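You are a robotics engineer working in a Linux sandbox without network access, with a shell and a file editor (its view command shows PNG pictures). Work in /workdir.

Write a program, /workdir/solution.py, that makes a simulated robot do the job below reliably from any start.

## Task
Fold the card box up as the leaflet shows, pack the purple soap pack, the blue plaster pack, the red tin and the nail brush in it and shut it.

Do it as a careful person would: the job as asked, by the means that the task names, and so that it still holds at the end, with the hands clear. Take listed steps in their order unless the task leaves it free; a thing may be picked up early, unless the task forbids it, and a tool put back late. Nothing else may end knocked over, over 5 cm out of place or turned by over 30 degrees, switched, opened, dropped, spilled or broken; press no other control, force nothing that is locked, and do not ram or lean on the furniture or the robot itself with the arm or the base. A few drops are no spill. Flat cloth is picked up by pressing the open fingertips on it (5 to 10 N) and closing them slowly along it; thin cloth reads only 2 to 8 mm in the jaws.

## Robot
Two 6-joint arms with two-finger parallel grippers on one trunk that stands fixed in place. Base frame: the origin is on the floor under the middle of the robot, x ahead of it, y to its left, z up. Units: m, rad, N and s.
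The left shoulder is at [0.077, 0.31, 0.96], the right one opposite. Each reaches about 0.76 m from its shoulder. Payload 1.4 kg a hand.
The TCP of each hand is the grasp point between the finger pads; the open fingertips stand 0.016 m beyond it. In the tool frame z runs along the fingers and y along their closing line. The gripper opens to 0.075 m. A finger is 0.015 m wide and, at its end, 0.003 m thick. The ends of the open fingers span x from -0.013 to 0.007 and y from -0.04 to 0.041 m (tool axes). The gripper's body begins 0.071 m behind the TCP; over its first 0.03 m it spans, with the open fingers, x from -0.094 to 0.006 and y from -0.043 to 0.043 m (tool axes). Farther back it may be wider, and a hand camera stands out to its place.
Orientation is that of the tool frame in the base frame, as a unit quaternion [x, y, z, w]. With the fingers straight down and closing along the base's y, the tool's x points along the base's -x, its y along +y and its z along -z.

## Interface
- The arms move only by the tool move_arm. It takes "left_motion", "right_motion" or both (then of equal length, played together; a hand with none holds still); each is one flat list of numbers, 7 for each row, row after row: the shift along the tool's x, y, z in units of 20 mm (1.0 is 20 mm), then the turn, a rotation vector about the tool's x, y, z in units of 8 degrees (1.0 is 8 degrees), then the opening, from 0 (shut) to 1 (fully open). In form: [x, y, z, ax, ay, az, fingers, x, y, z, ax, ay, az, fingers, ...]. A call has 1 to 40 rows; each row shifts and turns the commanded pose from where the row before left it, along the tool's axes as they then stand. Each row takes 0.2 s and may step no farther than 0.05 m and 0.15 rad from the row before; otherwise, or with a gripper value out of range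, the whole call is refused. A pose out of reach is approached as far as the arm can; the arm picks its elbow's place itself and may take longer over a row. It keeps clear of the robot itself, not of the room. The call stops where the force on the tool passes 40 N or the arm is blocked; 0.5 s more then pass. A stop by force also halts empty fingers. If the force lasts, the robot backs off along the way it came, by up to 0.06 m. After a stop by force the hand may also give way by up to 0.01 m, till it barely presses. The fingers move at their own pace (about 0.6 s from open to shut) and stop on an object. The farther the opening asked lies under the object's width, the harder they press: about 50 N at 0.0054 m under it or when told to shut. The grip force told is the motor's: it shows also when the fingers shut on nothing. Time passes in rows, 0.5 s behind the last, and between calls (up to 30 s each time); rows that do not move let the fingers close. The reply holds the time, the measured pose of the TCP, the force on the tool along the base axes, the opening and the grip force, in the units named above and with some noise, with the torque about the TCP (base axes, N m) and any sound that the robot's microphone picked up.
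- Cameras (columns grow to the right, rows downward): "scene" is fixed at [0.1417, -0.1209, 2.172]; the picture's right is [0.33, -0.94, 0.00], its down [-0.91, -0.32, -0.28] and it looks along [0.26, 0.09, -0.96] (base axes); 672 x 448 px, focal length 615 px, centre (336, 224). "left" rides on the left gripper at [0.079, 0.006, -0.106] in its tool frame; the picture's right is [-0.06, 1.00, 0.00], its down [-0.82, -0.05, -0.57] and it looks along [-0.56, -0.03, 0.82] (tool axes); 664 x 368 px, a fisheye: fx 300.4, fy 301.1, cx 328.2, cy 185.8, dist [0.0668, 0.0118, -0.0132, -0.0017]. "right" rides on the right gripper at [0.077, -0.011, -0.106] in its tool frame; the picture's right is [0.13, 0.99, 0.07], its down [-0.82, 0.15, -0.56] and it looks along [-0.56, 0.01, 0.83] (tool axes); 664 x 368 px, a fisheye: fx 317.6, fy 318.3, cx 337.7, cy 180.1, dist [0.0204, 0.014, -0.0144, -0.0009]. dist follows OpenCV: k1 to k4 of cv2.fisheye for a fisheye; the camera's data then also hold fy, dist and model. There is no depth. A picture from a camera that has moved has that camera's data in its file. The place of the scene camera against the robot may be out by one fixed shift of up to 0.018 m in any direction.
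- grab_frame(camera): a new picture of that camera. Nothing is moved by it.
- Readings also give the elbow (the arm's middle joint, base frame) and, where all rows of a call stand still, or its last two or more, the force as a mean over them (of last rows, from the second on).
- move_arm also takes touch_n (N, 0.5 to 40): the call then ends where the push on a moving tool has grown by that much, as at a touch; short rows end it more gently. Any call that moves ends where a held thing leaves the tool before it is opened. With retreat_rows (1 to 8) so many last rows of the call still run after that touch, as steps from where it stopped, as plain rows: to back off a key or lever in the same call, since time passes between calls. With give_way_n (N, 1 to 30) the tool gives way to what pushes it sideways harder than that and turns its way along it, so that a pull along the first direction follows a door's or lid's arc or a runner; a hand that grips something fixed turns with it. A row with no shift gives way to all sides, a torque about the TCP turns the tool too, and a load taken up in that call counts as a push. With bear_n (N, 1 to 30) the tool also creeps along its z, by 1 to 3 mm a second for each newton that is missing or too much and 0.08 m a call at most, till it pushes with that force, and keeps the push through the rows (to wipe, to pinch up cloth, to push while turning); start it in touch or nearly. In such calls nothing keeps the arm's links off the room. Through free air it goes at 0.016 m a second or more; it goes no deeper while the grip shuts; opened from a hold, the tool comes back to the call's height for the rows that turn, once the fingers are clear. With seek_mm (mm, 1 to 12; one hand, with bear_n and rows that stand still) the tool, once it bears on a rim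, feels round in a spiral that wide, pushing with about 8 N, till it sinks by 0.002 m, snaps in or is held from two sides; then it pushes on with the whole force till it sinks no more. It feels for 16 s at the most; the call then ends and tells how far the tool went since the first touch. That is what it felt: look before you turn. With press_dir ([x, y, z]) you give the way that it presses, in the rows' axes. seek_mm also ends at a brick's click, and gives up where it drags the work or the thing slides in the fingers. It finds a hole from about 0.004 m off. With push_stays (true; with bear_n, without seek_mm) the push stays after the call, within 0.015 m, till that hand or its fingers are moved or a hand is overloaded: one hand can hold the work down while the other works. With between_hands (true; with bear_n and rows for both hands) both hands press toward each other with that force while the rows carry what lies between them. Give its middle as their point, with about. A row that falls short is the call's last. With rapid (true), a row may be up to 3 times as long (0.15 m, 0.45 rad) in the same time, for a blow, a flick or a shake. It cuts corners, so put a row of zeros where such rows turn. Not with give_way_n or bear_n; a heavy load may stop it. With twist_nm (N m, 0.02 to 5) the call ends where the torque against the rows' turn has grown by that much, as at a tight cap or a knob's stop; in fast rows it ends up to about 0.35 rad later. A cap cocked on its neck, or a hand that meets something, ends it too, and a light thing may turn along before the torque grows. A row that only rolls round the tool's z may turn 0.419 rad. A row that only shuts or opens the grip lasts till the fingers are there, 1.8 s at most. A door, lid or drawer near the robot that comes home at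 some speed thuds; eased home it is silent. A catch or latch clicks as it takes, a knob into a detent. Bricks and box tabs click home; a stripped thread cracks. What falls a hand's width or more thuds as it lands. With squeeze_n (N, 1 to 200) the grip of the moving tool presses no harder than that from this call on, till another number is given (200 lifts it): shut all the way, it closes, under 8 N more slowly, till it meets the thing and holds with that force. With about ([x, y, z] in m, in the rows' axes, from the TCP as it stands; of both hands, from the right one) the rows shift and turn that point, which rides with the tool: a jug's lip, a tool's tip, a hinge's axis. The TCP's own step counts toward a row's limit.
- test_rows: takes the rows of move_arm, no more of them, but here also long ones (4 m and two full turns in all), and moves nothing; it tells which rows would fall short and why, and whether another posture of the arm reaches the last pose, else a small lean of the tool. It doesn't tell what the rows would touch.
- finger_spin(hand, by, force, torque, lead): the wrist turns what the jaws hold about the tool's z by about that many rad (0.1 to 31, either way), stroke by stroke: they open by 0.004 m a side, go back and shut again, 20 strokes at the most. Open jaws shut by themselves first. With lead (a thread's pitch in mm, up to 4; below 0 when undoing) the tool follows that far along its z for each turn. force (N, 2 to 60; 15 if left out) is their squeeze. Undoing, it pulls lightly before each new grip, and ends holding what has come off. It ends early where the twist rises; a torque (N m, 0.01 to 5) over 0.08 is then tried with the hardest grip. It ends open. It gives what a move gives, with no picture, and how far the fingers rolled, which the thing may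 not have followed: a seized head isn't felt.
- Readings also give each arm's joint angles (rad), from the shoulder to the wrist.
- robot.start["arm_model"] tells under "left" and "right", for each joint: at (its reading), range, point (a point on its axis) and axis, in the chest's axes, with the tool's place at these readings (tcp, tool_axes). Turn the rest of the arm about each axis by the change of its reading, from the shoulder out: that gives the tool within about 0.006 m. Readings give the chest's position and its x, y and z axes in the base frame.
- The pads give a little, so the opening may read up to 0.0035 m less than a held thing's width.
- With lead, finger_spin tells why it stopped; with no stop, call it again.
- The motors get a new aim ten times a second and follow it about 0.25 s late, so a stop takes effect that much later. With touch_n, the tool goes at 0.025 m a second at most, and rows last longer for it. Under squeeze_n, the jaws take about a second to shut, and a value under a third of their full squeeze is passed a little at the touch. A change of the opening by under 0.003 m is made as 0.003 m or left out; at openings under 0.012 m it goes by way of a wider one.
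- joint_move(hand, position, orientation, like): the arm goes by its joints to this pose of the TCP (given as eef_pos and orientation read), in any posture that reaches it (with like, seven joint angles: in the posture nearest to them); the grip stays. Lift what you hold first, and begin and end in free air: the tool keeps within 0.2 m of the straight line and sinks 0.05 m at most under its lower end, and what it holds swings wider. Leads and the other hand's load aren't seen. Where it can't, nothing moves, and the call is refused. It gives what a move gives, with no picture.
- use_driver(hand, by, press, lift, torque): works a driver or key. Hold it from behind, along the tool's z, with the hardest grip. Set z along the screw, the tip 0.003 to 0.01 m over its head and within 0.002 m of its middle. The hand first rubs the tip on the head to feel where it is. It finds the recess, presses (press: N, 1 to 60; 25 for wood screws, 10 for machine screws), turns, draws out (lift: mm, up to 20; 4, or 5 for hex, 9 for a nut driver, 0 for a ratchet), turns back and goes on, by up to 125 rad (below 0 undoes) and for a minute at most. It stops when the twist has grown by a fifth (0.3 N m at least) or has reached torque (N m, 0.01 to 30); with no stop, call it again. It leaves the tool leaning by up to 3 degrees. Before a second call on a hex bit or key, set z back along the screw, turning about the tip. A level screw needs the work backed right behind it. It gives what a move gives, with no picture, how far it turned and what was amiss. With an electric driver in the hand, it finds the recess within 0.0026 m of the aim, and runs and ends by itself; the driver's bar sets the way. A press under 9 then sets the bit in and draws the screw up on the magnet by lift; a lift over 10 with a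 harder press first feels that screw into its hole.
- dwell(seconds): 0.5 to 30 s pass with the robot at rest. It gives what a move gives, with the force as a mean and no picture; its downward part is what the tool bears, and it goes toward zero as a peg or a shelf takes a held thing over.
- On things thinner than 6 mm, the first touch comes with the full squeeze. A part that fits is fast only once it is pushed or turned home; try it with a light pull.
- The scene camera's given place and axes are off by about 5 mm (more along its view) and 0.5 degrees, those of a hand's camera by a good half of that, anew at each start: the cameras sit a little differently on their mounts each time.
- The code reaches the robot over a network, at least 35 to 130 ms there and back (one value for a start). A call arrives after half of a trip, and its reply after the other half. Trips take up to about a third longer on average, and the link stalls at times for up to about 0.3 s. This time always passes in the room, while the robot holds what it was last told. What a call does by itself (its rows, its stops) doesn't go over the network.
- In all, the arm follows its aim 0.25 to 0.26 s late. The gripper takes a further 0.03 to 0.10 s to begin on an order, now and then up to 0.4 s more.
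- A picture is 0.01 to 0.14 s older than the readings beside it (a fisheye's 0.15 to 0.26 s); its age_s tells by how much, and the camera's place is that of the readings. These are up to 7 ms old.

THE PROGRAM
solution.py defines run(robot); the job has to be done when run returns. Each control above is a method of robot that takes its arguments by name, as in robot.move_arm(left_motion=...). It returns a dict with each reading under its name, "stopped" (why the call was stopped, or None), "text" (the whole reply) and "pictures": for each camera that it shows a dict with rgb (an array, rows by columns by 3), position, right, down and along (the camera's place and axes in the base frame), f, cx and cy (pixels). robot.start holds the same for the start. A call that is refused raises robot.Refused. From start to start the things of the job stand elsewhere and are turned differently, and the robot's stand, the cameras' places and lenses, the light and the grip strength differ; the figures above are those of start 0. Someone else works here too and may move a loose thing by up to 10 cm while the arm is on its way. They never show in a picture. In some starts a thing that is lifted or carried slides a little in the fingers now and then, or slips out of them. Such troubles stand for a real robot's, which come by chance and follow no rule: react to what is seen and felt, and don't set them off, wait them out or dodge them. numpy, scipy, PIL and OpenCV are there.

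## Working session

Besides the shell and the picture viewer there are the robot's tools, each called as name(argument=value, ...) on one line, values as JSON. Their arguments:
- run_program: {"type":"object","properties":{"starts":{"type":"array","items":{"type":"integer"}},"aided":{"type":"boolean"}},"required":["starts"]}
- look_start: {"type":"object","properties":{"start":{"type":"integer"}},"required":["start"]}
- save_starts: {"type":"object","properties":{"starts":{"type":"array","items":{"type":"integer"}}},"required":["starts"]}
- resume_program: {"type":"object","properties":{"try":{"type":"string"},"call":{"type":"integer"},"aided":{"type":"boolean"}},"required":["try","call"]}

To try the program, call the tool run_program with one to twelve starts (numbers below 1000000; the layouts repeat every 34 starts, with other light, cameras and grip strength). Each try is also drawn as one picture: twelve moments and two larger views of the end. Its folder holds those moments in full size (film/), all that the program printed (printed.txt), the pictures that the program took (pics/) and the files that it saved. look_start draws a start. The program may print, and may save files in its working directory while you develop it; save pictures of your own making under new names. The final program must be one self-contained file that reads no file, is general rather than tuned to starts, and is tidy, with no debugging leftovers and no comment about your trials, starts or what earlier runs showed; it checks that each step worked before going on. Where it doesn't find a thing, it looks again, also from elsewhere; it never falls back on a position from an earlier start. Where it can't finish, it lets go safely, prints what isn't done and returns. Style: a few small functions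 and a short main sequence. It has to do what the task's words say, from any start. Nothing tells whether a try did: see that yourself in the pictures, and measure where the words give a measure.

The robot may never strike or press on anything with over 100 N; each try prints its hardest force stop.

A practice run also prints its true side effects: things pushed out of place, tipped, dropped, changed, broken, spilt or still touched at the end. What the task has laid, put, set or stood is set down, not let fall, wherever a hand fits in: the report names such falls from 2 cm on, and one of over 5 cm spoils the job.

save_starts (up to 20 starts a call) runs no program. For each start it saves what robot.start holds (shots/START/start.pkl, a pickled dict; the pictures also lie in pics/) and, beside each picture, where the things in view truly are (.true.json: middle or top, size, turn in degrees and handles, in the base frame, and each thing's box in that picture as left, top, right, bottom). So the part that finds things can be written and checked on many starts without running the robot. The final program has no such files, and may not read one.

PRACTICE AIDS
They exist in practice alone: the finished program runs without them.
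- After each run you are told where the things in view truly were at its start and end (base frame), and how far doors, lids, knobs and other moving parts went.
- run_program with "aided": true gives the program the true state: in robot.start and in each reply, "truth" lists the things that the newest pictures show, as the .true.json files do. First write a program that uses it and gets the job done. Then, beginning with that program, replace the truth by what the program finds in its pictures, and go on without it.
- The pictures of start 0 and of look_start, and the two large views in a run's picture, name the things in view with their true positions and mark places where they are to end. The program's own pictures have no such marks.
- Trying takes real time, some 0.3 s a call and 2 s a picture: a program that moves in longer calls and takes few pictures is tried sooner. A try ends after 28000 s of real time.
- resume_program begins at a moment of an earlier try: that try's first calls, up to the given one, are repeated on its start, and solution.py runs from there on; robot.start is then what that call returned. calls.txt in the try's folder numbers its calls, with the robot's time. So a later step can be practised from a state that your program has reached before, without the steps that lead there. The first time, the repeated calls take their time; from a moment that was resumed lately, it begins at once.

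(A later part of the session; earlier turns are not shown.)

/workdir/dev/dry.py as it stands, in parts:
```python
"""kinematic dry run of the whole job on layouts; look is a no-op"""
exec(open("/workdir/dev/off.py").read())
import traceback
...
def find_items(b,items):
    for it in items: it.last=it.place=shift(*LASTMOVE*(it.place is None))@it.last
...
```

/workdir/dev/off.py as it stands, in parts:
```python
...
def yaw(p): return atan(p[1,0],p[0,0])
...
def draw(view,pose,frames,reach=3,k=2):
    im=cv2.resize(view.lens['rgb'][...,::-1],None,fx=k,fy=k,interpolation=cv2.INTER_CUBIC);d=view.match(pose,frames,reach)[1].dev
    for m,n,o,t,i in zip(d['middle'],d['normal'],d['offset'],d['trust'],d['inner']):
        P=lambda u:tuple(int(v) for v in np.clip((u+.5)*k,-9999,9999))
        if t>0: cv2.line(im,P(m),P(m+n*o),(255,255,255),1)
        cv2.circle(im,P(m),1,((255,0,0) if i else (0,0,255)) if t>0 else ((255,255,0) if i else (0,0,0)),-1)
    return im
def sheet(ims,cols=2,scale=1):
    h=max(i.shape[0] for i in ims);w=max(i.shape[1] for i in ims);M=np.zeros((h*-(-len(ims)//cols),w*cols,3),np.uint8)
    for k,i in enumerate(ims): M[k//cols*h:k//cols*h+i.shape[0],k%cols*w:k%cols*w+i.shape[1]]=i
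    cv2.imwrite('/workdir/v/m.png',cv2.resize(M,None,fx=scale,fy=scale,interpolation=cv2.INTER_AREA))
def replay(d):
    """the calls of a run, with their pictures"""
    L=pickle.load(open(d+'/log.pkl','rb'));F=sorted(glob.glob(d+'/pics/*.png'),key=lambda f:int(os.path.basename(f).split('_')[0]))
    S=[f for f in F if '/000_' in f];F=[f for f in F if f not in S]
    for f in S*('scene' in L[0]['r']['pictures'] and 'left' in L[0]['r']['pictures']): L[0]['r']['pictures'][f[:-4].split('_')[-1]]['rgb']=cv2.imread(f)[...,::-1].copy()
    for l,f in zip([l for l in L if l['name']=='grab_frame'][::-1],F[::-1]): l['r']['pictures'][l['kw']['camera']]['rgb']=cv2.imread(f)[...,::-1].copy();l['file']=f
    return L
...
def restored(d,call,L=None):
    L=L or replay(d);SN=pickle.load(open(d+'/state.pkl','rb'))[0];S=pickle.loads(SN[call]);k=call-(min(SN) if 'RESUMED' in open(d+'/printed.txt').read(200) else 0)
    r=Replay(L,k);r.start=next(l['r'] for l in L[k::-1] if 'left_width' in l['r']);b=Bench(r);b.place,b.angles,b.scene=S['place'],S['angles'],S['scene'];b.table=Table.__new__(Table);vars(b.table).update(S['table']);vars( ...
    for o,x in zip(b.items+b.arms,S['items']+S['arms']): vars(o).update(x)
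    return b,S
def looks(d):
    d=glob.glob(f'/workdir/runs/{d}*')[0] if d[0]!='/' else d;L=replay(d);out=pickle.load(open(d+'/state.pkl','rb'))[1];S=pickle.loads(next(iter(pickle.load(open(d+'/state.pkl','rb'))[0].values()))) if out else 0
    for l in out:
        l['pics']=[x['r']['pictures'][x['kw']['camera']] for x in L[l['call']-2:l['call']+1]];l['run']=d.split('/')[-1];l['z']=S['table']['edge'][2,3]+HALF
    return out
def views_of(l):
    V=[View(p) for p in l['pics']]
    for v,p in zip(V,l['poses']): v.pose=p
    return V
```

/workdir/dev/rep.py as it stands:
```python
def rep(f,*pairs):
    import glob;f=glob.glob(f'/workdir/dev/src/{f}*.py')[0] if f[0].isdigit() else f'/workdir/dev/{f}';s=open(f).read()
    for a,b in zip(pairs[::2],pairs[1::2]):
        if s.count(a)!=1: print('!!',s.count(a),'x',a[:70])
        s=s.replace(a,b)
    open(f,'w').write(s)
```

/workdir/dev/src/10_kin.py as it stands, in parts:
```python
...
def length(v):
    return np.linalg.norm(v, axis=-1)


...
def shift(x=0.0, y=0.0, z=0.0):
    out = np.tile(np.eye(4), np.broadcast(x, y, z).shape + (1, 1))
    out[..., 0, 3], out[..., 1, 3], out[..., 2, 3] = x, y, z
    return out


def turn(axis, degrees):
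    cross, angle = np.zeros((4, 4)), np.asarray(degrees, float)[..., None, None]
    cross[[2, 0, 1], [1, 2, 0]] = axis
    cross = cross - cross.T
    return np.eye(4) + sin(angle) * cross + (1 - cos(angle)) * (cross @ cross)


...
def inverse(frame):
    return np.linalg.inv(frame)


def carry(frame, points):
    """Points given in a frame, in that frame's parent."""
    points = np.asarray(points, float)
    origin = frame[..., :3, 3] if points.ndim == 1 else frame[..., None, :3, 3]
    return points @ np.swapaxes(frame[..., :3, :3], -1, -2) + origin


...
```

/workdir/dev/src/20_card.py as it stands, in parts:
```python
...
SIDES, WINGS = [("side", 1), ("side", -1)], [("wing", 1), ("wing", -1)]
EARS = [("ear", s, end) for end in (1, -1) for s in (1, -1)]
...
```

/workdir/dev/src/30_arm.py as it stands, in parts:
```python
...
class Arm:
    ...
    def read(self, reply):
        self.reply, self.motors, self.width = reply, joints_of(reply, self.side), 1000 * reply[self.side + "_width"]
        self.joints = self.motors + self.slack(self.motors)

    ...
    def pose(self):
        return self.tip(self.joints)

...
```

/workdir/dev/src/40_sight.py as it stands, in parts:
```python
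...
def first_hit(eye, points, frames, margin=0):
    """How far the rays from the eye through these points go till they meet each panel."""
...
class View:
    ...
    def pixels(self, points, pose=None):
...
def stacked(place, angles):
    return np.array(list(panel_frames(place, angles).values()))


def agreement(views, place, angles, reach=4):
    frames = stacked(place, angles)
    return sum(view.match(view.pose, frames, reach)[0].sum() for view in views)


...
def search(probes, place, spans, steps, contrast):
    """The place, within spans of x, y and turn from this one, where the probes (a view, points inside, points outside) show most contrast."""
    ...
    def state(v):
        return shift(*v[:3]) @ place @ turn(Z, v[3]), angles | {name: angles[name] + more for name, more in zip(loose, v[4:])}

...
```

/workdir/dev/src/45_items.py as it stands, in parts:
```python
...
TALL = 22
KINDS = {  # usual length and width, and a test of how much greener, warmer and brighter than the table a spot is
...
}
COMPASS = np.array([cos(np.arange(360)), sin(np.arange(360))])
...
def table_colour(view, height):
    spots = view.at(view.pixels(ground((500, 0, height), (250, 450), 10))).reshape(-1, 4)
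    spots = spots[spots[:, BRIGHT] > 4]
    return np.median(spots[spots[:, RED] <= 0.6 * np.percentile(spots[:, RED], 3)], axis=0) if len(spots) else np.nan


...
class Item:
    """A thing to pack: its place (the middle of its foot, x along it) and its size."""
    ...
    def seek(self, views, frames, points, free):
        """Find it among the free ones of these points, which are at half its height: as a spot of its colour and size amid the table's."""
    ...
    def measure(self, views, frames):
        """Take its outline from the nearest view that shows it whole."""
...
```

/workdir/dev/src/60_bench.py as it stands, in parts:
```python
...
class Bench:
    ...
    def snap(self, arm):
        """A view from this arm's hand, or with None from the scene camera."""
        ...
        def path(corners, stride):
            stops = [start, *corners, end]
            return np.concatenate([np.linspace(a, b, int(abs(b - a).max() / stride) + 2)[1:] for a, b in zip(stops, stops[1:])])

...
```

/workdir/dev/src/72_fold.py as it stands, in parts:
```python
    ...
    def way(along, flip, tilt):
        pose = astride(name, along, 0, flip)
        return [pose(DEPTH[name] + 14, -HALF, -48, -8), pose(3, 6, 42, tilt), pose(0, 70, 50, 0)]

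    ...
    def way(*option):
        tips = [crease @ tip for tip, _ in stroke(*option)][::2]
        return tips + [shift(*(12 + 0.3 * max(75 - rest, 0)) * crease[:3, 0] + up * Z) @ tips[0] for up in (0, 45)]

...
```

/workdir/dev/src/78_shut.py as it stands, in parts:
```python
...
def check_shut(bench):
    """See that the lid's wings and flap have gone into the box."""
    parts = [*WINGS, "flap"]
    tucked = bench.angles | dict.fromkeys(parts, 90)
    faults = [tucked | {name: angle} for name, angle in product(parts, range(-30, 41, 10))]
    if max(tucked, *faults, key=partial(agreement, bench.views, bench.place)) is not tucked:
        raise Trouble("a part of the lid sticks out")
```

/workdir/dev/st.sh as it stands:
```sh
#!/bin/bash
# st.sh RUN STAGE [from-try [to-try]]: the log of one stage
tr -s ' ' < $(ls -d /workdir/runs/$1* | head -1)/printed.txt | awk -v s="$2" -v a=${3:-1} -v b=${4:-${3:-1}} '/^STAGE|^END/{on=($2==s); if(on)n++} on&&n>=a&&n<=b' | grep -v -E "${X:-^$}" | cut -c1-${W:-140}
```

```bash
cd /workdir/dev; ./py sum.py 110
```

```text
== 110_start431
 2#94a 3#169sa 4#226 6#257T(2,0,2) 7#280 8#303s 9#340s 12#377 13#395 14#411 15#464s 16#496 [#519 -1,-10/-0.2 2s] 18#519sT(1,0,3) 19#556 20#586s 21#643a 22#689 23#708 24#728 25#747
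END t1814 #786 box=413,-52/-14 fr=90 ri=80 in=99 ba=88 li=94 fl=86 s+=89 w+=103 e++=91 e+-=90 s-=91 w-=103 e-+=90 e--=90
== 110_start442
 2#93s !the fingers lost the card's edge! AGAIN(raise_side )#166 AGAIN(raise_side s-=4)#194s 3#273s <#295 right hand : row 31 (row 31: would meet the other arm; short by 0.026 m)> !the right hand fell short! <#296 left hand : row 1 (row 1: would meet the other arm; short by 0.009 m)> <#298 left hand : row 1 (row 1: would meet the other arm; short by 0.021 m)> <#299 right hand : row 1 (row 1: would meet the other arm; short by 0.003 m)> <#301 right hand : row 4 (row 4: would meet the other arm; short by 0.006 m)> AGAIN(tip_over )#313 <#335 right hand : row 1 (row 1: can't take that pose from this posture; short by 0.0 m)> 4#343 6#374 7#397s 8#434sas 9#500 12#523 13#541 14#557 15#613 16#631 17#654s 18#691 19#714s 20#761 21#790 22#822 23#842 24#861 25#880 !a part of the lid sticks out!
END t2089 #919 box=427,54/-175 fr=90 ri=80 in=99 ba=88 li=95 fl=85 s+=91 w+=103 e++=90 e+-=90 s-=90 w-=103 e-+=90 e--=90
== 110_start428
 2#94 3#160s 4#202 6#233s 7#270 8#293 9#316s 12#353s 13#387 14#403a 15#466s 16#498T(1,2,2) 18#521sT(0,0,2) 19#558 20#588s 21#631 22#650 !the plaster pack is not in the hand! AGAIN(pack )#666 23#702 24#721 25#740
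END t1815 #779 box=412,-88/5 fr=90 ri=81 in=98 ba=88 li=95 fl=85 s+=89 w+=103 e++=92 e+-=90 s-=91 w-=92 e-+=92 e--=90
== 110_start433
 2#93aaa !the nail brush is not in the hand! AGAIN(raise_side )#154 !the nail brush isn't in sight! AGAIN(raise_side )#203 AGAIN(raise_side )#252 AGAIN(raise_side )#301 AGAIN(raise_side )#350 AGAIN(raise_side )#399a !the nail brush isn't where it was! AGAIN(raise_side )#428 !the nail brush isn't in sight! AGAIN(raise_side )#477 AGAIN(raise_side )#526 AGAIN(raise_side )#575 !could not fold ('side', 1)!
END t1098 #575 box=433,-204/34
== 110_start432
 2#93aa !the nail brush is not in the hand! AGAIN(raise_side )#145s <#228 stopped in row 1 (right hand): the force on the tool passed its limit at 40 N (the re> !stopped in row 1 (right hand): the force on the tool passed ! AGAIN(raise_side s+=40)#238s !the fingers lost the card's edge! AGAIN(raise_side s+=45)#290 3#307s 4#349 6#380s 7#417 8#440 9#463s 12#500s 13#534 14#550 <#591 right hand : row 1 (row 1: can't take that pose from this posture; short by 0.0 m)> 15#602s 16#634 18#657s 19#694 20#725s 21#774 22#793 !the plaster pack is not in the hand! AGAIN(pack )#814 23#850 24#869 25#888
END t2043 #927 box=428,-87/2 fr=90 ri=81 in=98 ba=88 li=95 fl=85 s+=89 w+=103 e++=90 e+-=90 s-=91 w-=103 e-+=90 e--=90
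== 110_start429
 2#94a 3#169saa 4#237 6#268s 7#305 8#329 9#352s 12#389s 13#423 14#439 15#486s 16#518 18#541s 19#578 20#609 21#639s 22#672 23#691 24#710 25#729 !a part of the lid sticks out!
END t1773 #768 box=424,-58/16 fr=90 ri=82 in=97 ba=88 li=95 fl=85 s+=89 w+=103 e++=90 e+-=90 s-=91 w-=103 e-+=90 e--=90
```

```bash
cd /workdir/dev; cat src/45_items.py; X='^  travel #[0-9]* \|' W=170 ./st.sh 110_start433 2 1 1 | tail -22;  W=170 ./st.sh 110_start433 2 7 7
```

```text
# ---------------------------------------------------------------- the things to pack

TALL = 22
KINDS = {  # usual length and width, and a test of how much greener, warmer and brighter than the table a spot is
    "soap pack": ((75, 48), lambda green, warm, bright: (green < -0.72) & (abs(warm) < 0.5) & (bright < 0.2)),
    "plaster pack": ((76, 48), lambda green, warm, bright: (warm < -0.5) & (green > 0.9 * warm)),
    "tin": ((51, 51), lambda green, warm, bright: (green < -0.68) & (warm > 0.45)),
    "nail brush": ((84, 34), lambda green, warm, bright: (warm - green > 0.3) & (warm > 0.02) & (green > -0.7) & (bright + warm > -0.1)),
}
COMPASS = np.array([cos(np.arange(360)), sin(np.arange(360))])


def ground(middle, across, pitch):
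    """A level mesh of points."""
    x, y = np.meshgrid(*(np.arange(-half, half + 1, pitch) for half in across), indexing="ij")
    return np.dstack([x, y, 0 * x]) + middle


def table_colour(view, height):
    spots = view.at(view.pixels(ground((500, 0, height), (250, 450), 10))).reshape(-1, 4)
    spots = spots[spots[:, BRIGHT] > 4]
    return np.median(spots[spots[:, RED] <= 0.6 * np.percentile(spots[:, RED], 3)], axis=0) if len(spots) else np.nan


def tints(view, points):
    """How much greener, warmer and brighter than the table these points look."""
    return np.moveaxis(view.at(view.pixels(points)) - table_colour(view, points[0, 0, 2]), -1, 0)[:3]


class Item:
    """A thing to pack: its place (the middle of its foot, x along it) and its size."""

    def __init__(self, name):
        self.name, self.place, self.packed = name, None, False
        self.size, self.test = np.array(KINDS[name][0]), KINDS[name][1]

    def seek(self, views, frames, points, free):
        """Find it among the free ones of these points, which are at half its height: as a spot of its colour and size amid the table's."""
        own, table = np.zeros((2, *free.shape))
        for view in views:
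            green, warm, bright = tints(view, points)
            own += cv2.morphologyEx(np.uint8(self.test(green, warm, bright)), cv2.MORPH_CLOSE, np.ones((5, 5)))
            table += np.hypot(green, warm) < 0.16
        share = (own - table) * free / (own + table + 1)
        score = gaussian_filter(share, 3.5) - 0.5 * gaussian_filter(share, 10)
        score *= gaussian_filter(1.0 * (table > own), 12) > 0.3
        for _ in range(3):
            spot = points.reshape(-1, 3)[np.argmax(score)]
            self.place = shift(*spot - TALL / 2 * Z)
            if score.max() > 0.15 and self.measure(views, frames):
                return True
            score[length(points - spot) < 45] = 0
        self.place = None
        return False

    def patch(self, view, frames, glare):
        """The points of the table that it covers in this view; with glare, pale parts count too. The card's frames tell what isn't the item."""
        points = ground(self.place[:3, 3], (120, 120), 1)
        green, warm, bright = tints(view, points)
        own = self.test(green, warm, bright)
        mask = own | glare & (np.hypot(green, warm) > 0.33) & (bright > -0.5)
        mask[mask] = np.isinf(first_hit(view.pose[:3, 3], points[mask], frames, 2)).all(0)
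        mask = binary_fill_holes(cv2.morphologyEx(np.uint8(mask), cv2.MORPH_CLOSE, np.ones((5, 5))))
        labels = cv2.connectedComponents(cv2.morphologyEx(np.uint8(mask), cv2.MORPH_OPEN, np.ones((4, 4))))[1]
        counts = np.bincount((labels * own)[95:145, 95:145].ravel())[1:]
        return points[labels == 1 + np.argmax(counts)] if counts.any() else []

    def measure(self, views, frames):
        """Take its outline from the nearest view that shows it whole."""
        views = sorted(views, key=lambda view: length(view.pose[:3, 3] - self.place[:3, 3]) / view.lens["f"])
        for glare, view in product((False, True), views):
            eye, patch = view.pose[:3, 3], self.patch(view, frames, glare)
            if not len(patch):
                continue
            support = ((patch - eye)[:, :2] @ COMPASS).max(0)
            low = 12 if self.name == "tin" else 0  # only its lid is red
            support = 2 + np.minimum(*(support * (1 - z / (eye[2] - self.place[2, 3])) for z in (low, TALL - 1)))
            width = support + np.roll(support, 180)
            yaw = np.argmin(width + 1.2 * np.roll(width, -90))
            size = np.array([width[yaw], width[yaw - 90]])
            if (abs(size - KINDS[self.name][0]) < (12, 9)).all():
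                self.place, self.size = shift(*eye[:2] + COMPASS @ support / 180, self.place[2, 3]) @ turn(Z, yaw), size
                return True
        return False

    def seek_in_box(self, views, frames):
        """Whether it is seen in the box that has these frames; there, the brush shows by its bright bristles."""
        points = carry(frames[0], ground(TALL / 2 * Z, (90, 74), 2))
        for view in views:
            eye, colours = view.pose[:3, 3], tints(view, points)
            free = first_hit(eye, points.reshape(-1, 3), frames, 3).min(0).reshape(points.shape[:2])
            seen = (free > length(points - eye)) & np.isfinite(colours[0])
            if not seen.any():
                continue
            _, warmer, brighter = (colour - np.median(colour[seen]) for colour in colours)
            own = (brighter > 0.4) & (warmer < -0.15) & (colours[WARM] > 0.1) if self.name == "nail brush" else self.test(*colours)
            core = cv2.erode(cv2.dilate(np.uint8(own & seen), np.ones((5, 5))), np.ones((14, 14)), borderValue=0) > 0
            if core.any():
                self.place, self.packed = shift(*points[core].mean(0) - TALL / 2 * Z), True
        return self.packed

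    @property
    def wide(self):
        """How far the jaws open to go over it."""
        return min(self.size[1] + 34, JAW)

    def top(self):
        return carry(self.place, [(*self.size * share, TALL) for share in product((-0.5, 0, 0.5), repeat=2)])

    def distance(self, points):
        local, corner = carry(inverse(self.place), points), np.r_[self.size, 2 * TALL] / 2
        return length(local - np.clip(local, -corner, corner))
 set_down #120 plas=438,-536,773/180t1 |r -184,-274,29 e0,2,-3 F0,0,3 w42.9
 set_down #121 plas=434,-534,746/-180 |r -185,-272,3 e-2,4,-3 F0,0,0 w42.9
 grip #122 |r -185,-272,0 e-2,4,-5 F0,0,0 w52.0
 set_down #123 |r -185,-273,66 e-2,3,-5 F0,0,2 w52.0
 ASIDE tin 462,110/90
 look #129 moved 6,5/0 z737.4 err 6,5/0.4 0s
 set_down #131 |l 203,236,30 e-4,2,-1 F1,0,4 w74.9
 set_down #132 |l 205,235,3 e-3,2,-2 F1,0,3 w74.9
 grip #133 tin=470,108,746/161 |l 205,234,3 e-2,0,-1 F1,0,3 w49.7
 set_down #134 tin=531,437,768/-150t1 |l 439,480,28 e-4,0,-3 F1,0,4 w49.7
 set_down #135 tin=528,437,746/-149t1 |l 437,479,5 e-6,-1,0 F1,1,2 w49.7
 grip #136 tin=528,437,746/-149 |l 440,481,0 e-3,0,-6 F0,1,4 w58.8
 set_down #137 |l 444,484,70 e1,4,-1 F0,-1,0 w58.8
 ASIDE nail 557,-31/169
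 look #143 moved -4,-3/-0 z736.4 err 1,2/0.0 0s
 set_down #145 nail=630,4,747/169 |r 199,66,27 e-8,3,-7 F0,0,2 w72.8
 set_down #146 |r 203,65,2 e-5,2,-4 F-1,0,2 w72.8
 grip #147 |r 204,65,2 e-3,2,-5 F-1,0,2 w0.0
fold ('side', 1): the nail brush is not in the hand
 withdraw #148 |r 201,65,0 e-2,0,-2 F0,0,0 w20.3
 withdraw #149 |r 181,88,76 e0,0,-2 F0,0,0 w74.9
 look #154 moved 0,0/0 z736.4 err 1,2/-0.1 1s
STAGE 2 raise_side s+ t768 #399 box=433,-204/34
 ASIDE nail 617,7/169
 look #421 moved 2,-1/0 z735.9 err 4,1/0.1 0s
fold ('side', 1): the nail brush isn't where it was
 withdraw #422 |l 211,119,59 e-7,6,-7 F0,1,0 w74.6
 withdraw #423 |l 181,146,133 e-5,1,0 F1,0,-2 w74.6
 look #428 moved -2,1/-0 z736.3 err 2,2/-0.2 1s
```

View /workdir/runs/110_start433/film.png

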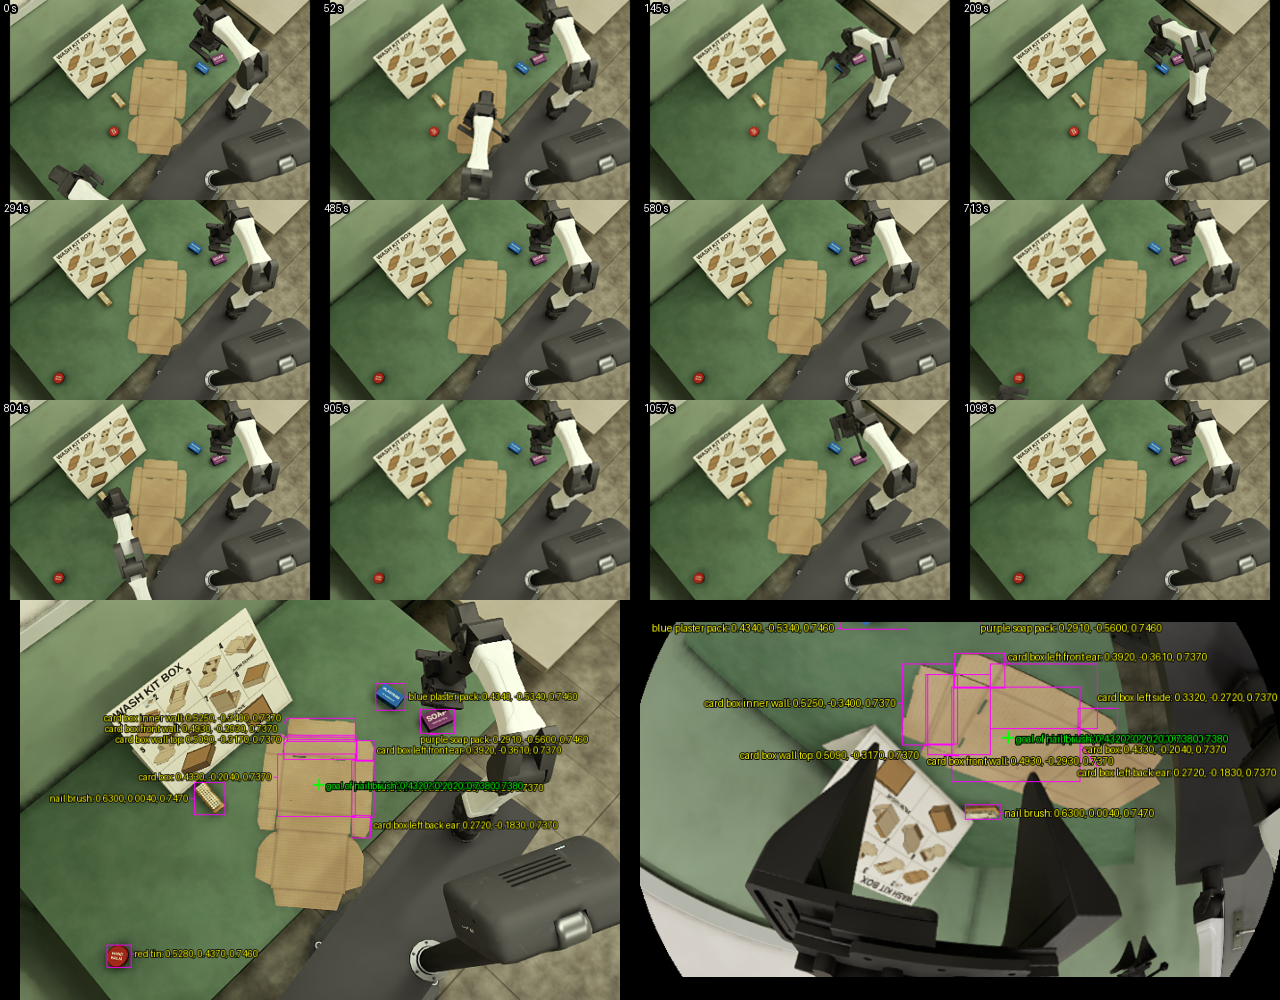

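```bash
cd /workdir/dev; cat > /tmp/ed.py <<'E'
import sys
sys.path.insert(0,'/workdir/dev')
from rep import rep
rep('45','def seek(self, views, frames, points, free):','def seek(self, views, bare, points, free):',
'self.measure(views, frames):','self.measure(views, bare):',
'''    def patch(self, view, frames, glare):
        """The points of the table that it covers in this view; with glare, pale parts count too. The card's frames tell what isn't the item."""
''','''    def patch(self, view, bare, glare, thinnest):
        """The points that it covers in this view, of those where the table would be bare(eye, points); with glare, pale parts count too."""
''',
'np.isinf(first_hit(view.pose[:3, 3], points[mask], frames, 2)).all(0)','bare(view.pose[:3, 3], points[mask])',
'cv2.MORPH_OPEN, np.ones((4, 4))))[1]','cv2.MORPH_OPEN, np.ones((thinnest, thinnest))))[1]',
'''    def measure(self, views, frames):
        """Take its outline from the nearest view that shows it whole."""
''','''    def measure(self, views, bare):
        """Take its outline from the nearest view that shows it whole or, failing that, most of it."""
''',
'''        for glare, view in product((False, True), views):
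            eye, patch = view.pose[:3, 3], self.patch(view, frames, glare)
''','''        for (glare, thinnest, lack), view in product(((False, 4, (12, 9)), (True, 4, (12, 9)), (False, 12, (30, 12))), views):
            eye, patch, usual = view.pose[:3, 3], self.patch(view, bare, glare, thinnest), np.array(KINDS[self.name][0])
''',
'''            if (abs(size - KINDS[self.name][0]) < (12, 9)).all():
                self.place, self.size = shift(*eye[:2] + COMPASS @ support / 180, self.place[2, 3]) @ turn(Z, yaw), size
''','''            if (size - usual < (12, 9)).all() and (usual - size < lack).all():
                self.place, self.size = shift(*eye[:2] + COMPASS @ support / 180, self.place[2, 3]) @ turn(Z, yaw), np.maximum(size, usual - 5)
''')
rep('47','''    def distance(self, points):
''','''    def under_leaflet(self, points):
        behind, beside, _ = np.moveaxis(carry(inverse(self.leaflet), points), -1, 0)
        return (behind > -5) & (abs(beside) < 220)

    def distance(self, points):
''')
rep('60','''    @contextmanager
''','''    def bare(self, eye, points):
        """Whether these points of the table show from there, with neither the card nor the leaflet in the way."""
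        return np.isinf(first_hit(eye, points, stacked(self.place, self.angles), 2)).all(0) & ~self.table.under_leaflet(points)

    @contextmanager
''')
rep('65','''    behind, beside, _ = np.moveaxis(carry(inverse(bench.table.leaflet), points), -1, 0)
    free &= ((behind < -5) | (abs(beside) > 220)) & (carry''','''    free &= ~bench.table.under_leaflet(points) & (carry''','item.seek(views, frames,','item.seek(views, bench.bare,')
rep('75','item.measure(bench.views[:1], stacked(bench.place, bench.angles))','item.measure(bench.views[:1], bench.bare)')
E
./py /tmp/ed.py; cat > /tmp/t.py <<'E'
exec(open('/workdir/dev/off.py').read())
d='/workdir/runs/110_start433';L=replay(d)
B,S=restored(d,154,L);print('leaflet',B.table.leaflet[:3,3],yaw(B.table.leaflet))
try: find_items(B,B.items[3:]);it=B.items[3];print(it.place[:3,3],yaw(it.place),it.size,B.robot.k)
except Trouble as t: print(t)
l=[l for l in looks(d) if l['no']==421][0];V=views_of(l);B.place=l['p1'];it=B.items[3];ims=[]
for v in V:
    it.place=shift(617,7,B.place[2,3]-1.5);P=it.patch(v,B.bare,False,12);print(it.measure([v],B.bare),it.place[:3,3],yaw(it.place),it.size)
    im=v.lens['rgb'][...,::-1].copy()
    for p in v.pixels(carry(B.table.leaflet,np.linspace(-210*Y,210*Y,100))): cv2.circle(im,tuple(map(int,p)),0,(0,0,255))
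    for p in v.pixels(P[::7]) if len(P) else []: cv2.circle(im,tuple(map(int,p)),0,(255,0,0))
    ims.append(im)
print('true',carry(S['offset'],(630,4,737)))
sheet(ims)
E
./py /tmp/t.py
```

```text
leaflet [ 666.  -141.   734.8] -8.0
[652.   24.1 734.8] 82.0 [93.4 31.1] 171
False [617.    7.  734.4] 0.0 [93.4 31.1]
False [617.    7.  734.4] 0.0 [93.4 31.1]
False [617.    7.  734.4] 0.0 [93.4 31.1]
true [620.    6.5 737. ]
```

View /workdir/v/m.png

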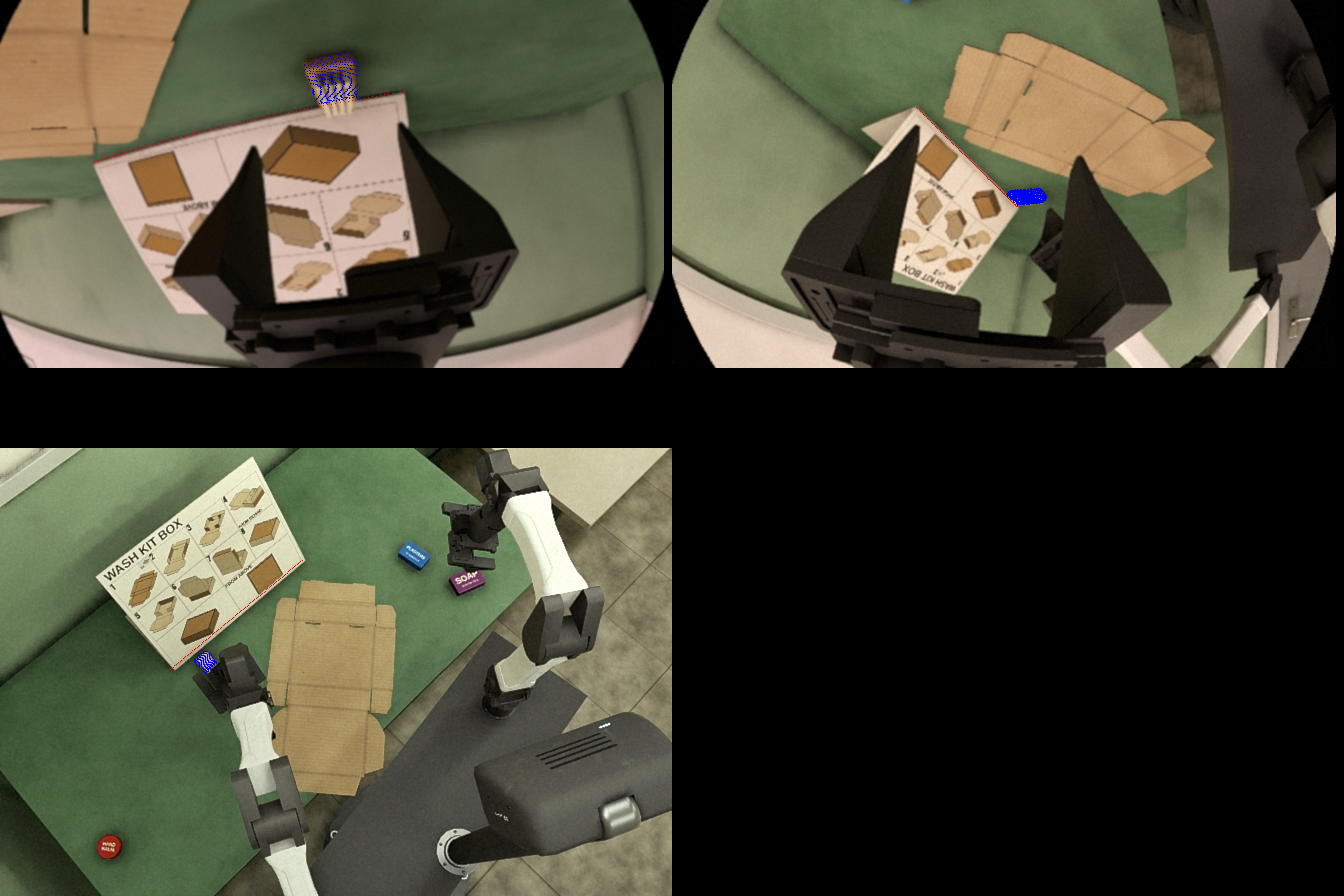

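```bash
cd /workdir/dev; cp old/src9/47_table.py old/src9/65_survey.py old/src9/45_items.py src/; cat > /tmp/ed.py <<'E'
import sys
sys.path.insert(0,'/workdir/dev')
from rep import rep
rep('45','def seek(self, views, frames, points, free):','def seek(self, views, bare, points, free):',
'self.measure(views, frames):','self.measure(views, bare):',
'''    def patch(self, view, frames, glare):
        """The points of the table that it covers in this view; with glare, pale parts count too. The card's frames tell what isn't the item."""
''','''    def patch(self, view, bare, glare):
        """The points of the table that it covers in this view, of those that bare(eye, points) allows; with glare, pale parts count too."""
''',
'np.isinf(first_hit(view.pose[:3, 3], points[mask], frames, 2)).all(0)','bare(view.pose[:3, 3], points[mask])',
'''    def measure(self, views, frames):
        """Take its outline from the nearest view that shows it whole."""
''','''    def measure(self, views, bare):
        """Take its outline from the nearest view that shows it whole or, failing that, in part."""
''',
'''        for glare, view in product((False, True), views):
            eye, patch = view.pose[:3, 3], self.patch(view, frames, glare)
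''','''        usual, partly = np.array(KINDS[self.name][0]), []
        for glare, view in product((False, True), views):
            eye, patch = view.pose[:3, 3], self.patch(view, bare, glare)
''',
'''            if (abs(size - KINDS[self.name][0]) < (12, 9)).all():
''','''            if (abs(size - usual) < (12, 9)).all():
''','''                return True
        return False

    def seek_in_box''','''                return True
            if not glare and len(patch) > 0.6 * usual.prod() and size.prod() < usual.prod():
                partly.append(view)
        if partly:
            self.size = usual
            self.place = self.traced(partly[0])
        return bool(partly)

    def traced(self, view):
        """The place near its own where the rims of its foot and top best part its colour from the table's."""
        ring = COMPASS.T[::6] / (1 if self.name == "tin" else abs(COMPASS.T[::6]).max(1, keepdims=True))
        rims = [np.array([(*point, z) for point in ring * (self.size / 2 + out) for z in (0, TALL - 1)]) for out in (-4, 4)]
        table = table_colour(view, self.place[2, 3])

        def contrast(view, inside, change):
            return self.test(*np.moveaxis(inside - table, -1, 0)[:3]) * (length((inside - change - table)[..., :2]) < 0.25)

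        return search([(view, *rims)], self.place, (36, 36, 90), (3, 3, 6), contrast)

    def seek_in_box''')
rep('60',''' & ~self.table.under_leaflet(points)
''',''' & (self.table.distance(np.linspace(points, eye, 40)).min(0) > 15)
''')
rep('65','item.seek(views, frames,','item.seek(views, bench.bare,')
E
./py /tmp/ed.py; cat > /tmp/t.py <<'E'
exec(open('/workdir/dev/off.py').read())
d='/workdir/runs/110_start433';L=replay(d)
for c in (154,203,252):
  B,S=restored(d,c,L);t0=time.time()
  try: find_items(B,B.items[3:]);it=B.items[3];print(it.place[:3,3],yaw(it.place),it.size,B.robot.k,time.time()-t0)
  except Trouble as t: print(t)
l=[l for l in looks(d) if l['no']==421][0];V=views_of(l);B.place=l['p1'];it=B.items[3];ims=[]
for v in V:
    it.place=shift(617,7,B.place[2,3]-1.5);print(it.measure([v],B.bare),it.place[:3,3],yaw(it.place),it.size)
print('true',carry(S['offset'],(630,4,737)))
E
./py /tmp/t.py; ls /tmp/*.py; grep -l "find_items\|\.seek(" *.py /tmp/*.py
```

```text
[614.    6.6 734.8] 171.0 [76.2 41.2] 171 0.3609659671783447
[614.3   6.2 734.8] 170.0 [76.5 41.6] 220 0.29752612113952637
[614.3   6.5 734.8] 170.0 [76.4 41.1] 269 0.29404234886169434
True [618.5   9.2 734.4] -10.499999999999998 [84 34]
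False [617.    7.  734.4] 0.0 [84 34]
True [628.2   5.5 734.4] -13.5 [84 34]
true [620.    6.5 737. ]
/tmp/a.py
/tmp/c.py
/tmp/cal.py
/tmp/ck.py
/tmp/col.py
/tmp/col2.py
/tmp/col3.py
/tmp/d.py
/tmp/d5.py
/tmp/dbg26.py
/tmp/ed.py
/tmp/f1.py
/tmp/fi.py
/tmp/fi2.py
/tmp/g.py
/tmp/ib.py
/tmp/ib0.py
/tmp/ib1.py
/tmp/p.py
/tmp/ring.py
/tmp/s119.py
/tmp/s129.py
/tmp/samp.py
/tmp/sl.py
/tmp/sol092.py
/tmp/sol_dev.py
/tmp/sp.py
/tmp/sv.py
/tmp/t.py
/tmp/v.py
/tmp/w.py
/tmp/w2.py
dry.py
t4.py
/tmp/ed.py
/tmp/fi.py
/tmp/sol092.py
/tmp/sol_dev.py
/tmp/t.py
```

```bash
cd /workdir/dev; cat /tmp/fi.py; echo ----; cat /tmp/fi2.py | head -30; echo ----; cat t4.py
```

```text
exec(open('/workdir/dev/off.py').read())
import re
for d in sys.argv[1:]:
    try:
        txt=open(d+'/printed.txt').read()
        if 'RESUMED' in txt[:200]: continue
        L=replay(d);SN=pickle.load(open(d+'/state.pkl','rb'))[0];b,S=restored(d,min(SN),L)
    except Exception as e: print(d[-12:],'skip',repr(e));continue
    r=b.robot;V=[];k=r.k
    while len(V)<5:
        k+=1;l=L[k]
        if l['name']=='grab_frame':
            r.k=k-1;c=l['kw']['camera'];V.append(b.snap({'scene':None,'left':b.arms[0],'right':b.arms[1]}[c]))
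            if c=='scene': T={t['name']:t for t in l['r'].get('truth',[])}
        elif 'left_width' in l['r']:
            for a in b.arms:a.read(l['r'])
    it=iter(V);b.snap=lambda a:next(it);b.travel=b.wait=b.park=lambda *a:None
    try: find_items(b,b.items)
    except BaseException as e: print(repr(e),end='')
    o=[]
    for i,nm in zip(b.items,('purple soap pack','blue plaster pack','red tin','nail brush')):
        o.append('%s %s'%(i.name[:4],'NONE' if i.place is None else '%s %s'%(np.round(i.place[:2,3]-(1000*np.array(T[nm]['centre'][:2]) if nm in T else 0)),np.round(i.size))))
    print(d[-12:],*o)
----
s=open('/tmp/fi.py').read()
s=s.replace("import re","""import re
src=open('/workdir/dev/src/45_items.py').read()
IM=[]
src=src.replace("            if (abs(size -","            if 'nail' in self.name: print(size,eye,self.place[:3,3]);IM.append(cv2.remap(view.lens['rgb'][...,::-1],view.pixels(points).astype(np.float32),None,1));IM.append(np.dstack([mask*255]*3))\\n            if (abs(size -")
exec(src)""")+"\nsheet(IM,6);print(T['nail brush'])"
exec(s)
----
from off import *
N={'soap pack':'purple soap pack','plaster pack':'blue plaster pack','tin':'red tin','nail brush':'nail brush'};E={k:[] for k in N}
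for n in range(34):
    s,T=shot(n);b=bench_of(n);P=b.place;V=[View(p) for p in s['pictures'].values()]
    for v in V: v.pose=P@align(v,seek_card([v],P,{},(60,60,12),20))[1]
    pts=ground((500,0,P[2,3]-HALF+TALL/2),(350,750),4);free=(card_distance(pts,b.frames(place=P))>10)&(b.table.distance(pts)>10)&(carry(inverse(b.table.edge),pts)[...,0]>0)
    for k,name in N.items():
        it=Item(k);f=it.seek(V,pts,free);t=T.get(name)
        if not t: print(n,k,'no truth',f);continue
        e0=it.place[:2,3]-1000*np.array(t['centre'][:2]);m=it.measure(V,stacked(P,{}));e=np.r_[it.place[:2,3]-1000*np.array(t['centre'][:2]),(wrap(2*(yaw(it.place)-t['yaw']))/2)*(k!='tin'),it.size-1000*np.array(t['size'][:2])]
        if not(f and m) or abs(e[:3]).max()>6: print(n,k,f,m,e0,e)
        else: E[k].append(e)
for k in E: print(k,np.mean(E[k],0),np.std(E[k],0))
```

```bash
cd /workdir/dev; cat > /tmp/fi3.py <<'E'
exec(open('/workdir/dev/off.py').read())
IN={'soap pack':'purple soap pack','plaster pack':'blue plaster pack','tin':'red tin','nail brush':'nail brush'}
_t=Item.traced
def traced(s,v): TR.append(s.name);return _t(s,v)
Item.traced=traced;n=0
for d in sorted(glob.glob('/workdir/runs/09*')+glob.glob('/workdir/runs/1[01]*')):
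    try:
        txt=open(d+'/printed.txt').read()
        if 'RESUMED' in txt[:200]: continue
        L=replay(d);SN=pickle.load(open(d+'/state.pkl','rb'))[0]
    except Exception as e: continue
    for call in SN:
        try: b,S=restored(d,call,L)
        except Exception as e: continue
        lost=[i for i in b.items if i.place is None]
        if not lost: continue
        r=b.robot;V=[];k=r.k;TR=[];T={}
        while len(V)<(7 if d[14:17]>'100' else 5) and k+1<len(L):
            k+=1;l=L[k]
            if l['name']=='grab_frame':
                r.k=k-1;c=l['kw']['camera'];V.append(b.snap({'scene':None,'left':b.arms[0],'right':b.arms[1]}[c]));T|={t['name']:t for t in l['r'].get('truth',[])}
            elif 'left_width' in l['r']:
                for a in b.arms:a.read(l['r'])
        if len(V)<5: continue
        it=iter(V[-4:]);b.snap=lambda a:next(it);b.snap_all=lambda:V[:-4];b.travel=b.wait=b.park=lambda *a:None
        try: find_items(b,lost)
        except (StopIteration,Trouble) as e: pass
        for i in lost:
            n+=1;t=T.get(IN[i.name]);e=None if i.place is None or not t else np.round(i.place[:2,3]-1000*np.array(t['centre'][:2]))
            if e is None or length(e)>22 or i.name in TR: print(d[14:],call,i.name,e,i.name in TR,flush=True)
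print(n)
E
timeout 570 ./py /tmp/fi3.py
```

```text
092_start102 268 tin None False
092_start102 315 tin None False
092_start102 362 tin None False
092_start102 409 tin None False
092_start131 693 plaster pack None False
092_start131 740 plaster pack None False
092_start131 787 plaster pack None False
092_start131 834 plaster pack None False
092_start131 881 plaster pack None False
092_start131 928 plaster pack None False
098_start122 93 plaster pack [-23.   5.] False
098_start122 93 nail brush [-29.   3.] False
098_start123 150 plaster pack [-23.  -5.] False
099_start134 94 soap pack [-22.  -7.] False
099_start134 94 tin [-25.  -7.] False
110_start428 94 plaster pack [-23.   0.] False
110_start428 94 nail brush [-29.  -3.] False
110_start428 666 plaster pack [-24.   4.] False
110_start442 93 plaster pack [20. 10.] False
215
```

```bash
cd /workdir/dev; cat > /tmp/t.py <<'E'
exec(open('/workdir/dev/off.py').read())
tucked=[*WINGS,'flap']
def gain(V,p,a):
    a=a|dict.fromkeys(tucked,90)
    return [[round(agreement(V,p,a|{n:x})-agreement(V,p,a)) for x in range(-30,41,10)] for n in tucked]
ims=[]
for d in ('110_start442','110_start429'):
    l=looks(d)[-1];V=views_of(l);A=l['a1'];print({k:round(v) for k,v in A.items() if k in('lid','back','flap',*WINGS,*EARS)})
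    for v in V: print(gain([v],l['p1'],A))
    ims+=[draw(v,v.pose,stacked(l['p1'],A|dict.fromkeys(tucked,90)),k=1) for v in V]
sheet(ims,3,.8)
E
./py /tmp/t.py
```

```text
{'back': 89, 'lid': 89, 'flap': 88, ('wing', 1): 103, ('ear', 1, 1): 90, ('ear', 1, -1): 90, ('wing', -1): 103, ('ear', -1, 1): 88, ('ear', -1, -1): 90}
[[-9, -9, -8, -8, -6, -6, -6, -6], [-41, -40, -41, -38, -37, -34, -23, -7], [0, 12, -5, -9, -9, -9, -3, 4]]
[[-19, -27, -39, -45, -47, -46, -47, -47], [0, 0, 0, 0, 0, 0, 0, 0], [-81, -82, -83, -83, -70, -14, 3, 3]]
[[0, 0, 0, 0, 0, 0, 0, 0], [-47, -47, -47, -48, -48, -47, -47, -44], [1, 5, 0, -1, -1, 0, 0, 0]]
{'back': 89, 'lid': 90, 'flap': 88, ('wing', 1): 105, ('ear', 1, 1): 91, ('ear', 1, -1): 90, ('wing', -1): 102, ('ear', -1, 1): 88, ('ear', -1, -1): 90}
[[-43, -45, -45, -45, -45, -32, -4, 5], [-5, -7, -11, -16, -37, -37, -37, -37], [8, 0, -4, -1, 4, 3, 1, 5]]
[[-11, -12, -12, -14, -15, -12, -10, -7], [-65, -65, -66, -64, -64, -63, -63, -60], [-24, -25, -26, -26, -20, 1, 0, 0]]
[[-50, -51, -51, -51, -50, -51, -51, -49], [-54, -55, -55, -56, -54, -54, -53, -52], [-70, -70, -70, -69, -68, -66, -64, 7]]
```

View /workdir/v/m.png

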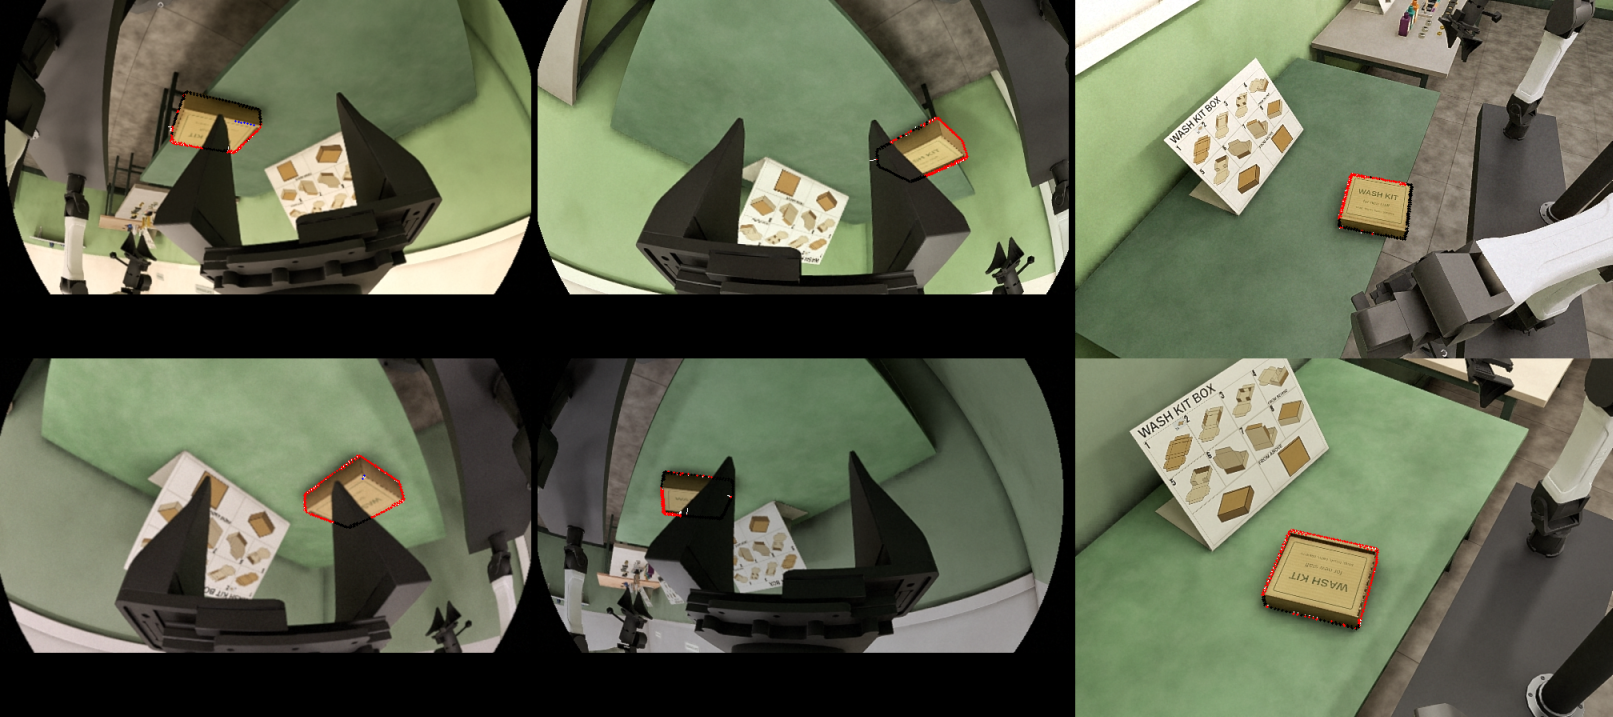

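```bash
cd /workdir/dev; sed -i 's/product(parts, range(-30, 41, 10))/product(parts, (-30, -20, -10, 0))/' src/78_shut.py;  X='^  travel #[0-9]* \|' W=230 ./st.sh 110_start432 2 2 3 | tr -s ' ' | awk '/chose crack|chose raise/{on=1} on' | head -60
```

```text
 chose crack r -40 1 55 sc10 48s
 look #198 moved 1,0/-0 z741.3 err 1,-3/-0.0 0s
 meet_edge #199 |r 137,-40,11 e1,0,-4 F0,0,2 w50.4
 meet_edge #200 |r 133,-41,2 e-4,-1,0 F0,0,-3 w50.4
 meet_edge #201 box=409,-62/-5 |r 119,-43,2 e2,-3,0 F-1,1,-2 w50.6
 insist #202 box=407,-62/-5 |r 117,-43,2 e1,-3,0 F-2,0,-1 w50.6
 crack #203 |r 123,-43,-2 e0,-3,-2 F1,0,-24 w50.4
 grip #204 |r 123,-43,-2 e-1,-3,-3 F1,0,-24 w49.4
 crack #205 s+=5 |r 122,-43,0 e-1,-3,-3 F2,1,-27 w49.2
 crack #206 s+=14 |r 121,-43,4 e-2,-3,-3 F2,1,-24 w49.0
 crack #207 s+=22 |r 120,-43,8 e-1,-3,-3 F2,1,-23 w48.2
 crack #208 s+=31 |r 119,-43,12 e-1,-3,-2 F1,1,-20 w47.5
 crack #209 s+=40 |r 116,-42,15 e-1,-2,-2 F-2,-1,-14 w47.5
 crack #210 box=407,-61/-5 s+=48 |r 113,-41,18 e-1,-1,-2 F-4,-2,-12 w46.8
 crack #211 s+=57 |r 109,-41,20 e-2,-1,-3 F0,0,-15 w46.8
 crack #213 s+=30 |r 119,-43,11 e-1,-3,-3 F1,0,-21 w46.8
 release #214 |r 118,-43,9 e-2,-3,-5 F2,1,-21 w46.8
 release #215 |r 97,-41,56 e1,-1,-2 F-2,-1,2 w59.5
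 look #221 moved 0,-1/-1 z742.5 s+~28 err 0,-4/0.2 1s
 chose __init__ r s+ 0 20 -1 sc14 0s
 look #226 moved 1,2/-0 z741.7 err 1,-3/0.1 0s
 take #227 |r 121,-2,2 e-3,-2,-3 F0,0,0 w67.4
 >> #228 stopped in row 1 (right hand): the force on the tool passed its limit at 40 N (the readings are from after the stop); the commanded pose is now the measured one
 grip #228 box=419,-54/-6 s+=83 |r 113,4,29 e0,0,0 F0,0,0 w2.2
fold ('side', 1): stopped in row 1 (right hand): the force on the tool passed its limit at 40 N (the readings are from after the stop); the commanded pose is now the measured one
 withdraw #229 box=399,-51/-6 s+=40 |r 119,5,25 e7,1,-4 F-2,-1,4 w22.6
 withdraw #230 |r 124,-17,91 e5,1,-18 F-3,-3,16 w74.6
 look #238 moved -9,10/-1 z741.9 s+~38 err 0,-2/0.1 1s
STAGE 2 raise_side s+ t454 #238 box=399,-51/-6 s+=40
 SLIDE 395,-49/-7 > 380,-60/2
 chose shove l 0 0 1 -8 sc14 0s
 chose shove r 0 15 -1 -8 sc14 0s
 look #243 moved 0,0/0 z741.9 err 0,-2/0.3 0s
 look #248 moved 0,0/-0 z741.9 err 0,-2/0.2 0s
 meet_edge #249 |l -2,318,14 e-2,0,-2 F0,0,1 w49.9
 meet_edge #250 |l -2,318,2 e-2,0,0 F0,0,-2 w49.9
 meet_edge #251 box=399,-55/-6 |l -1,299,1 e-1,1,-1 F0,-1,0 w49.9
 meet_edge #252 |r -4,-177,16 e-4,0,0 F0,0,0 w49.7
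 meet_edge #253 |r -4,-177,2 e-4,0,0 F1,0,-4 w49.7
 meet_edge #254 |r -4,-170,1 e-4,-13,-1 F0,3,-2 w49.9
 insist #255 |r -5,-165,1 e-5,-8,-1 F1,4,-1 w49.9
 insist #256 |r -5,-161,2 e-5,-5,0 F1,5,-1 w49.9
 insist #257 |r -5,-160,2 e-5,-4,0 F1,6,-1 w49.9
 insist #258 box=399,-54/-6 |r -5,-160,2 e-5,-3,0 F1,6,0 w49.9
 insist #259 box=400,-53/-6 |r -5,-158,2 e-5,-2,0 F1,7,-1 w50.2
 shove #260 box=384,-58/1 |l -53,292,1 e7,9,-1 F-2,-4,-3 w50.4 |r -1,-170,2 e-12,1,0 F2,1,-2 w49.4
 shove #261 box=382,-57/1 |l -1,311,70 e-1,3,-2 F0,0,2 w49.9
 shove #262 |r -1,-167,70 e-1,4,-2 F0,-1,1 w49.7
 look #268 moved -2,5/-1 z741.8 err -1,-2/0.5 0s
 chose crack r -40 1 55 sc14 40s
 look #274 moved 1,-1/-0 z741.0 err 1,-3/0.2 1s
 meet_edge #275 |r 115,-40,15 e-2,0,-1 F0,0,1 w59.0
 meet_edge #276 |r 113,-40,3 e-3,0,0 F0,0,-2 w59.0
 meet_edge #277 box=381,-57/1 |r 99,-41,3 e3,-1,0 F-1,0,-2 w59.3
 insist #278 box=380,-57/1 |r 98,-41,3 e2,-1,0 F-2,0,-2 w59.3
 insist #279 box=378,-57/1 |r 96,-41,3 e-1,-1,0 F-3,0,-1 w59.3
 crack #280 box=370,-55/-1 |r 108,-42,0 e-9,-2,-2 F1,0,-11 w37.7
 grip #281 box=372,-57/0 s+=74 |r 98,-44,0 e-19,-4,-2 F2,0,-11 w8.9
 crack #282 box=373,-57/0 s+=85 |r 94,-42,0 e-22,-2,-3 F2,0,-27 w2.9
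fold ('side', 1): the fingers lost the card's edge
```

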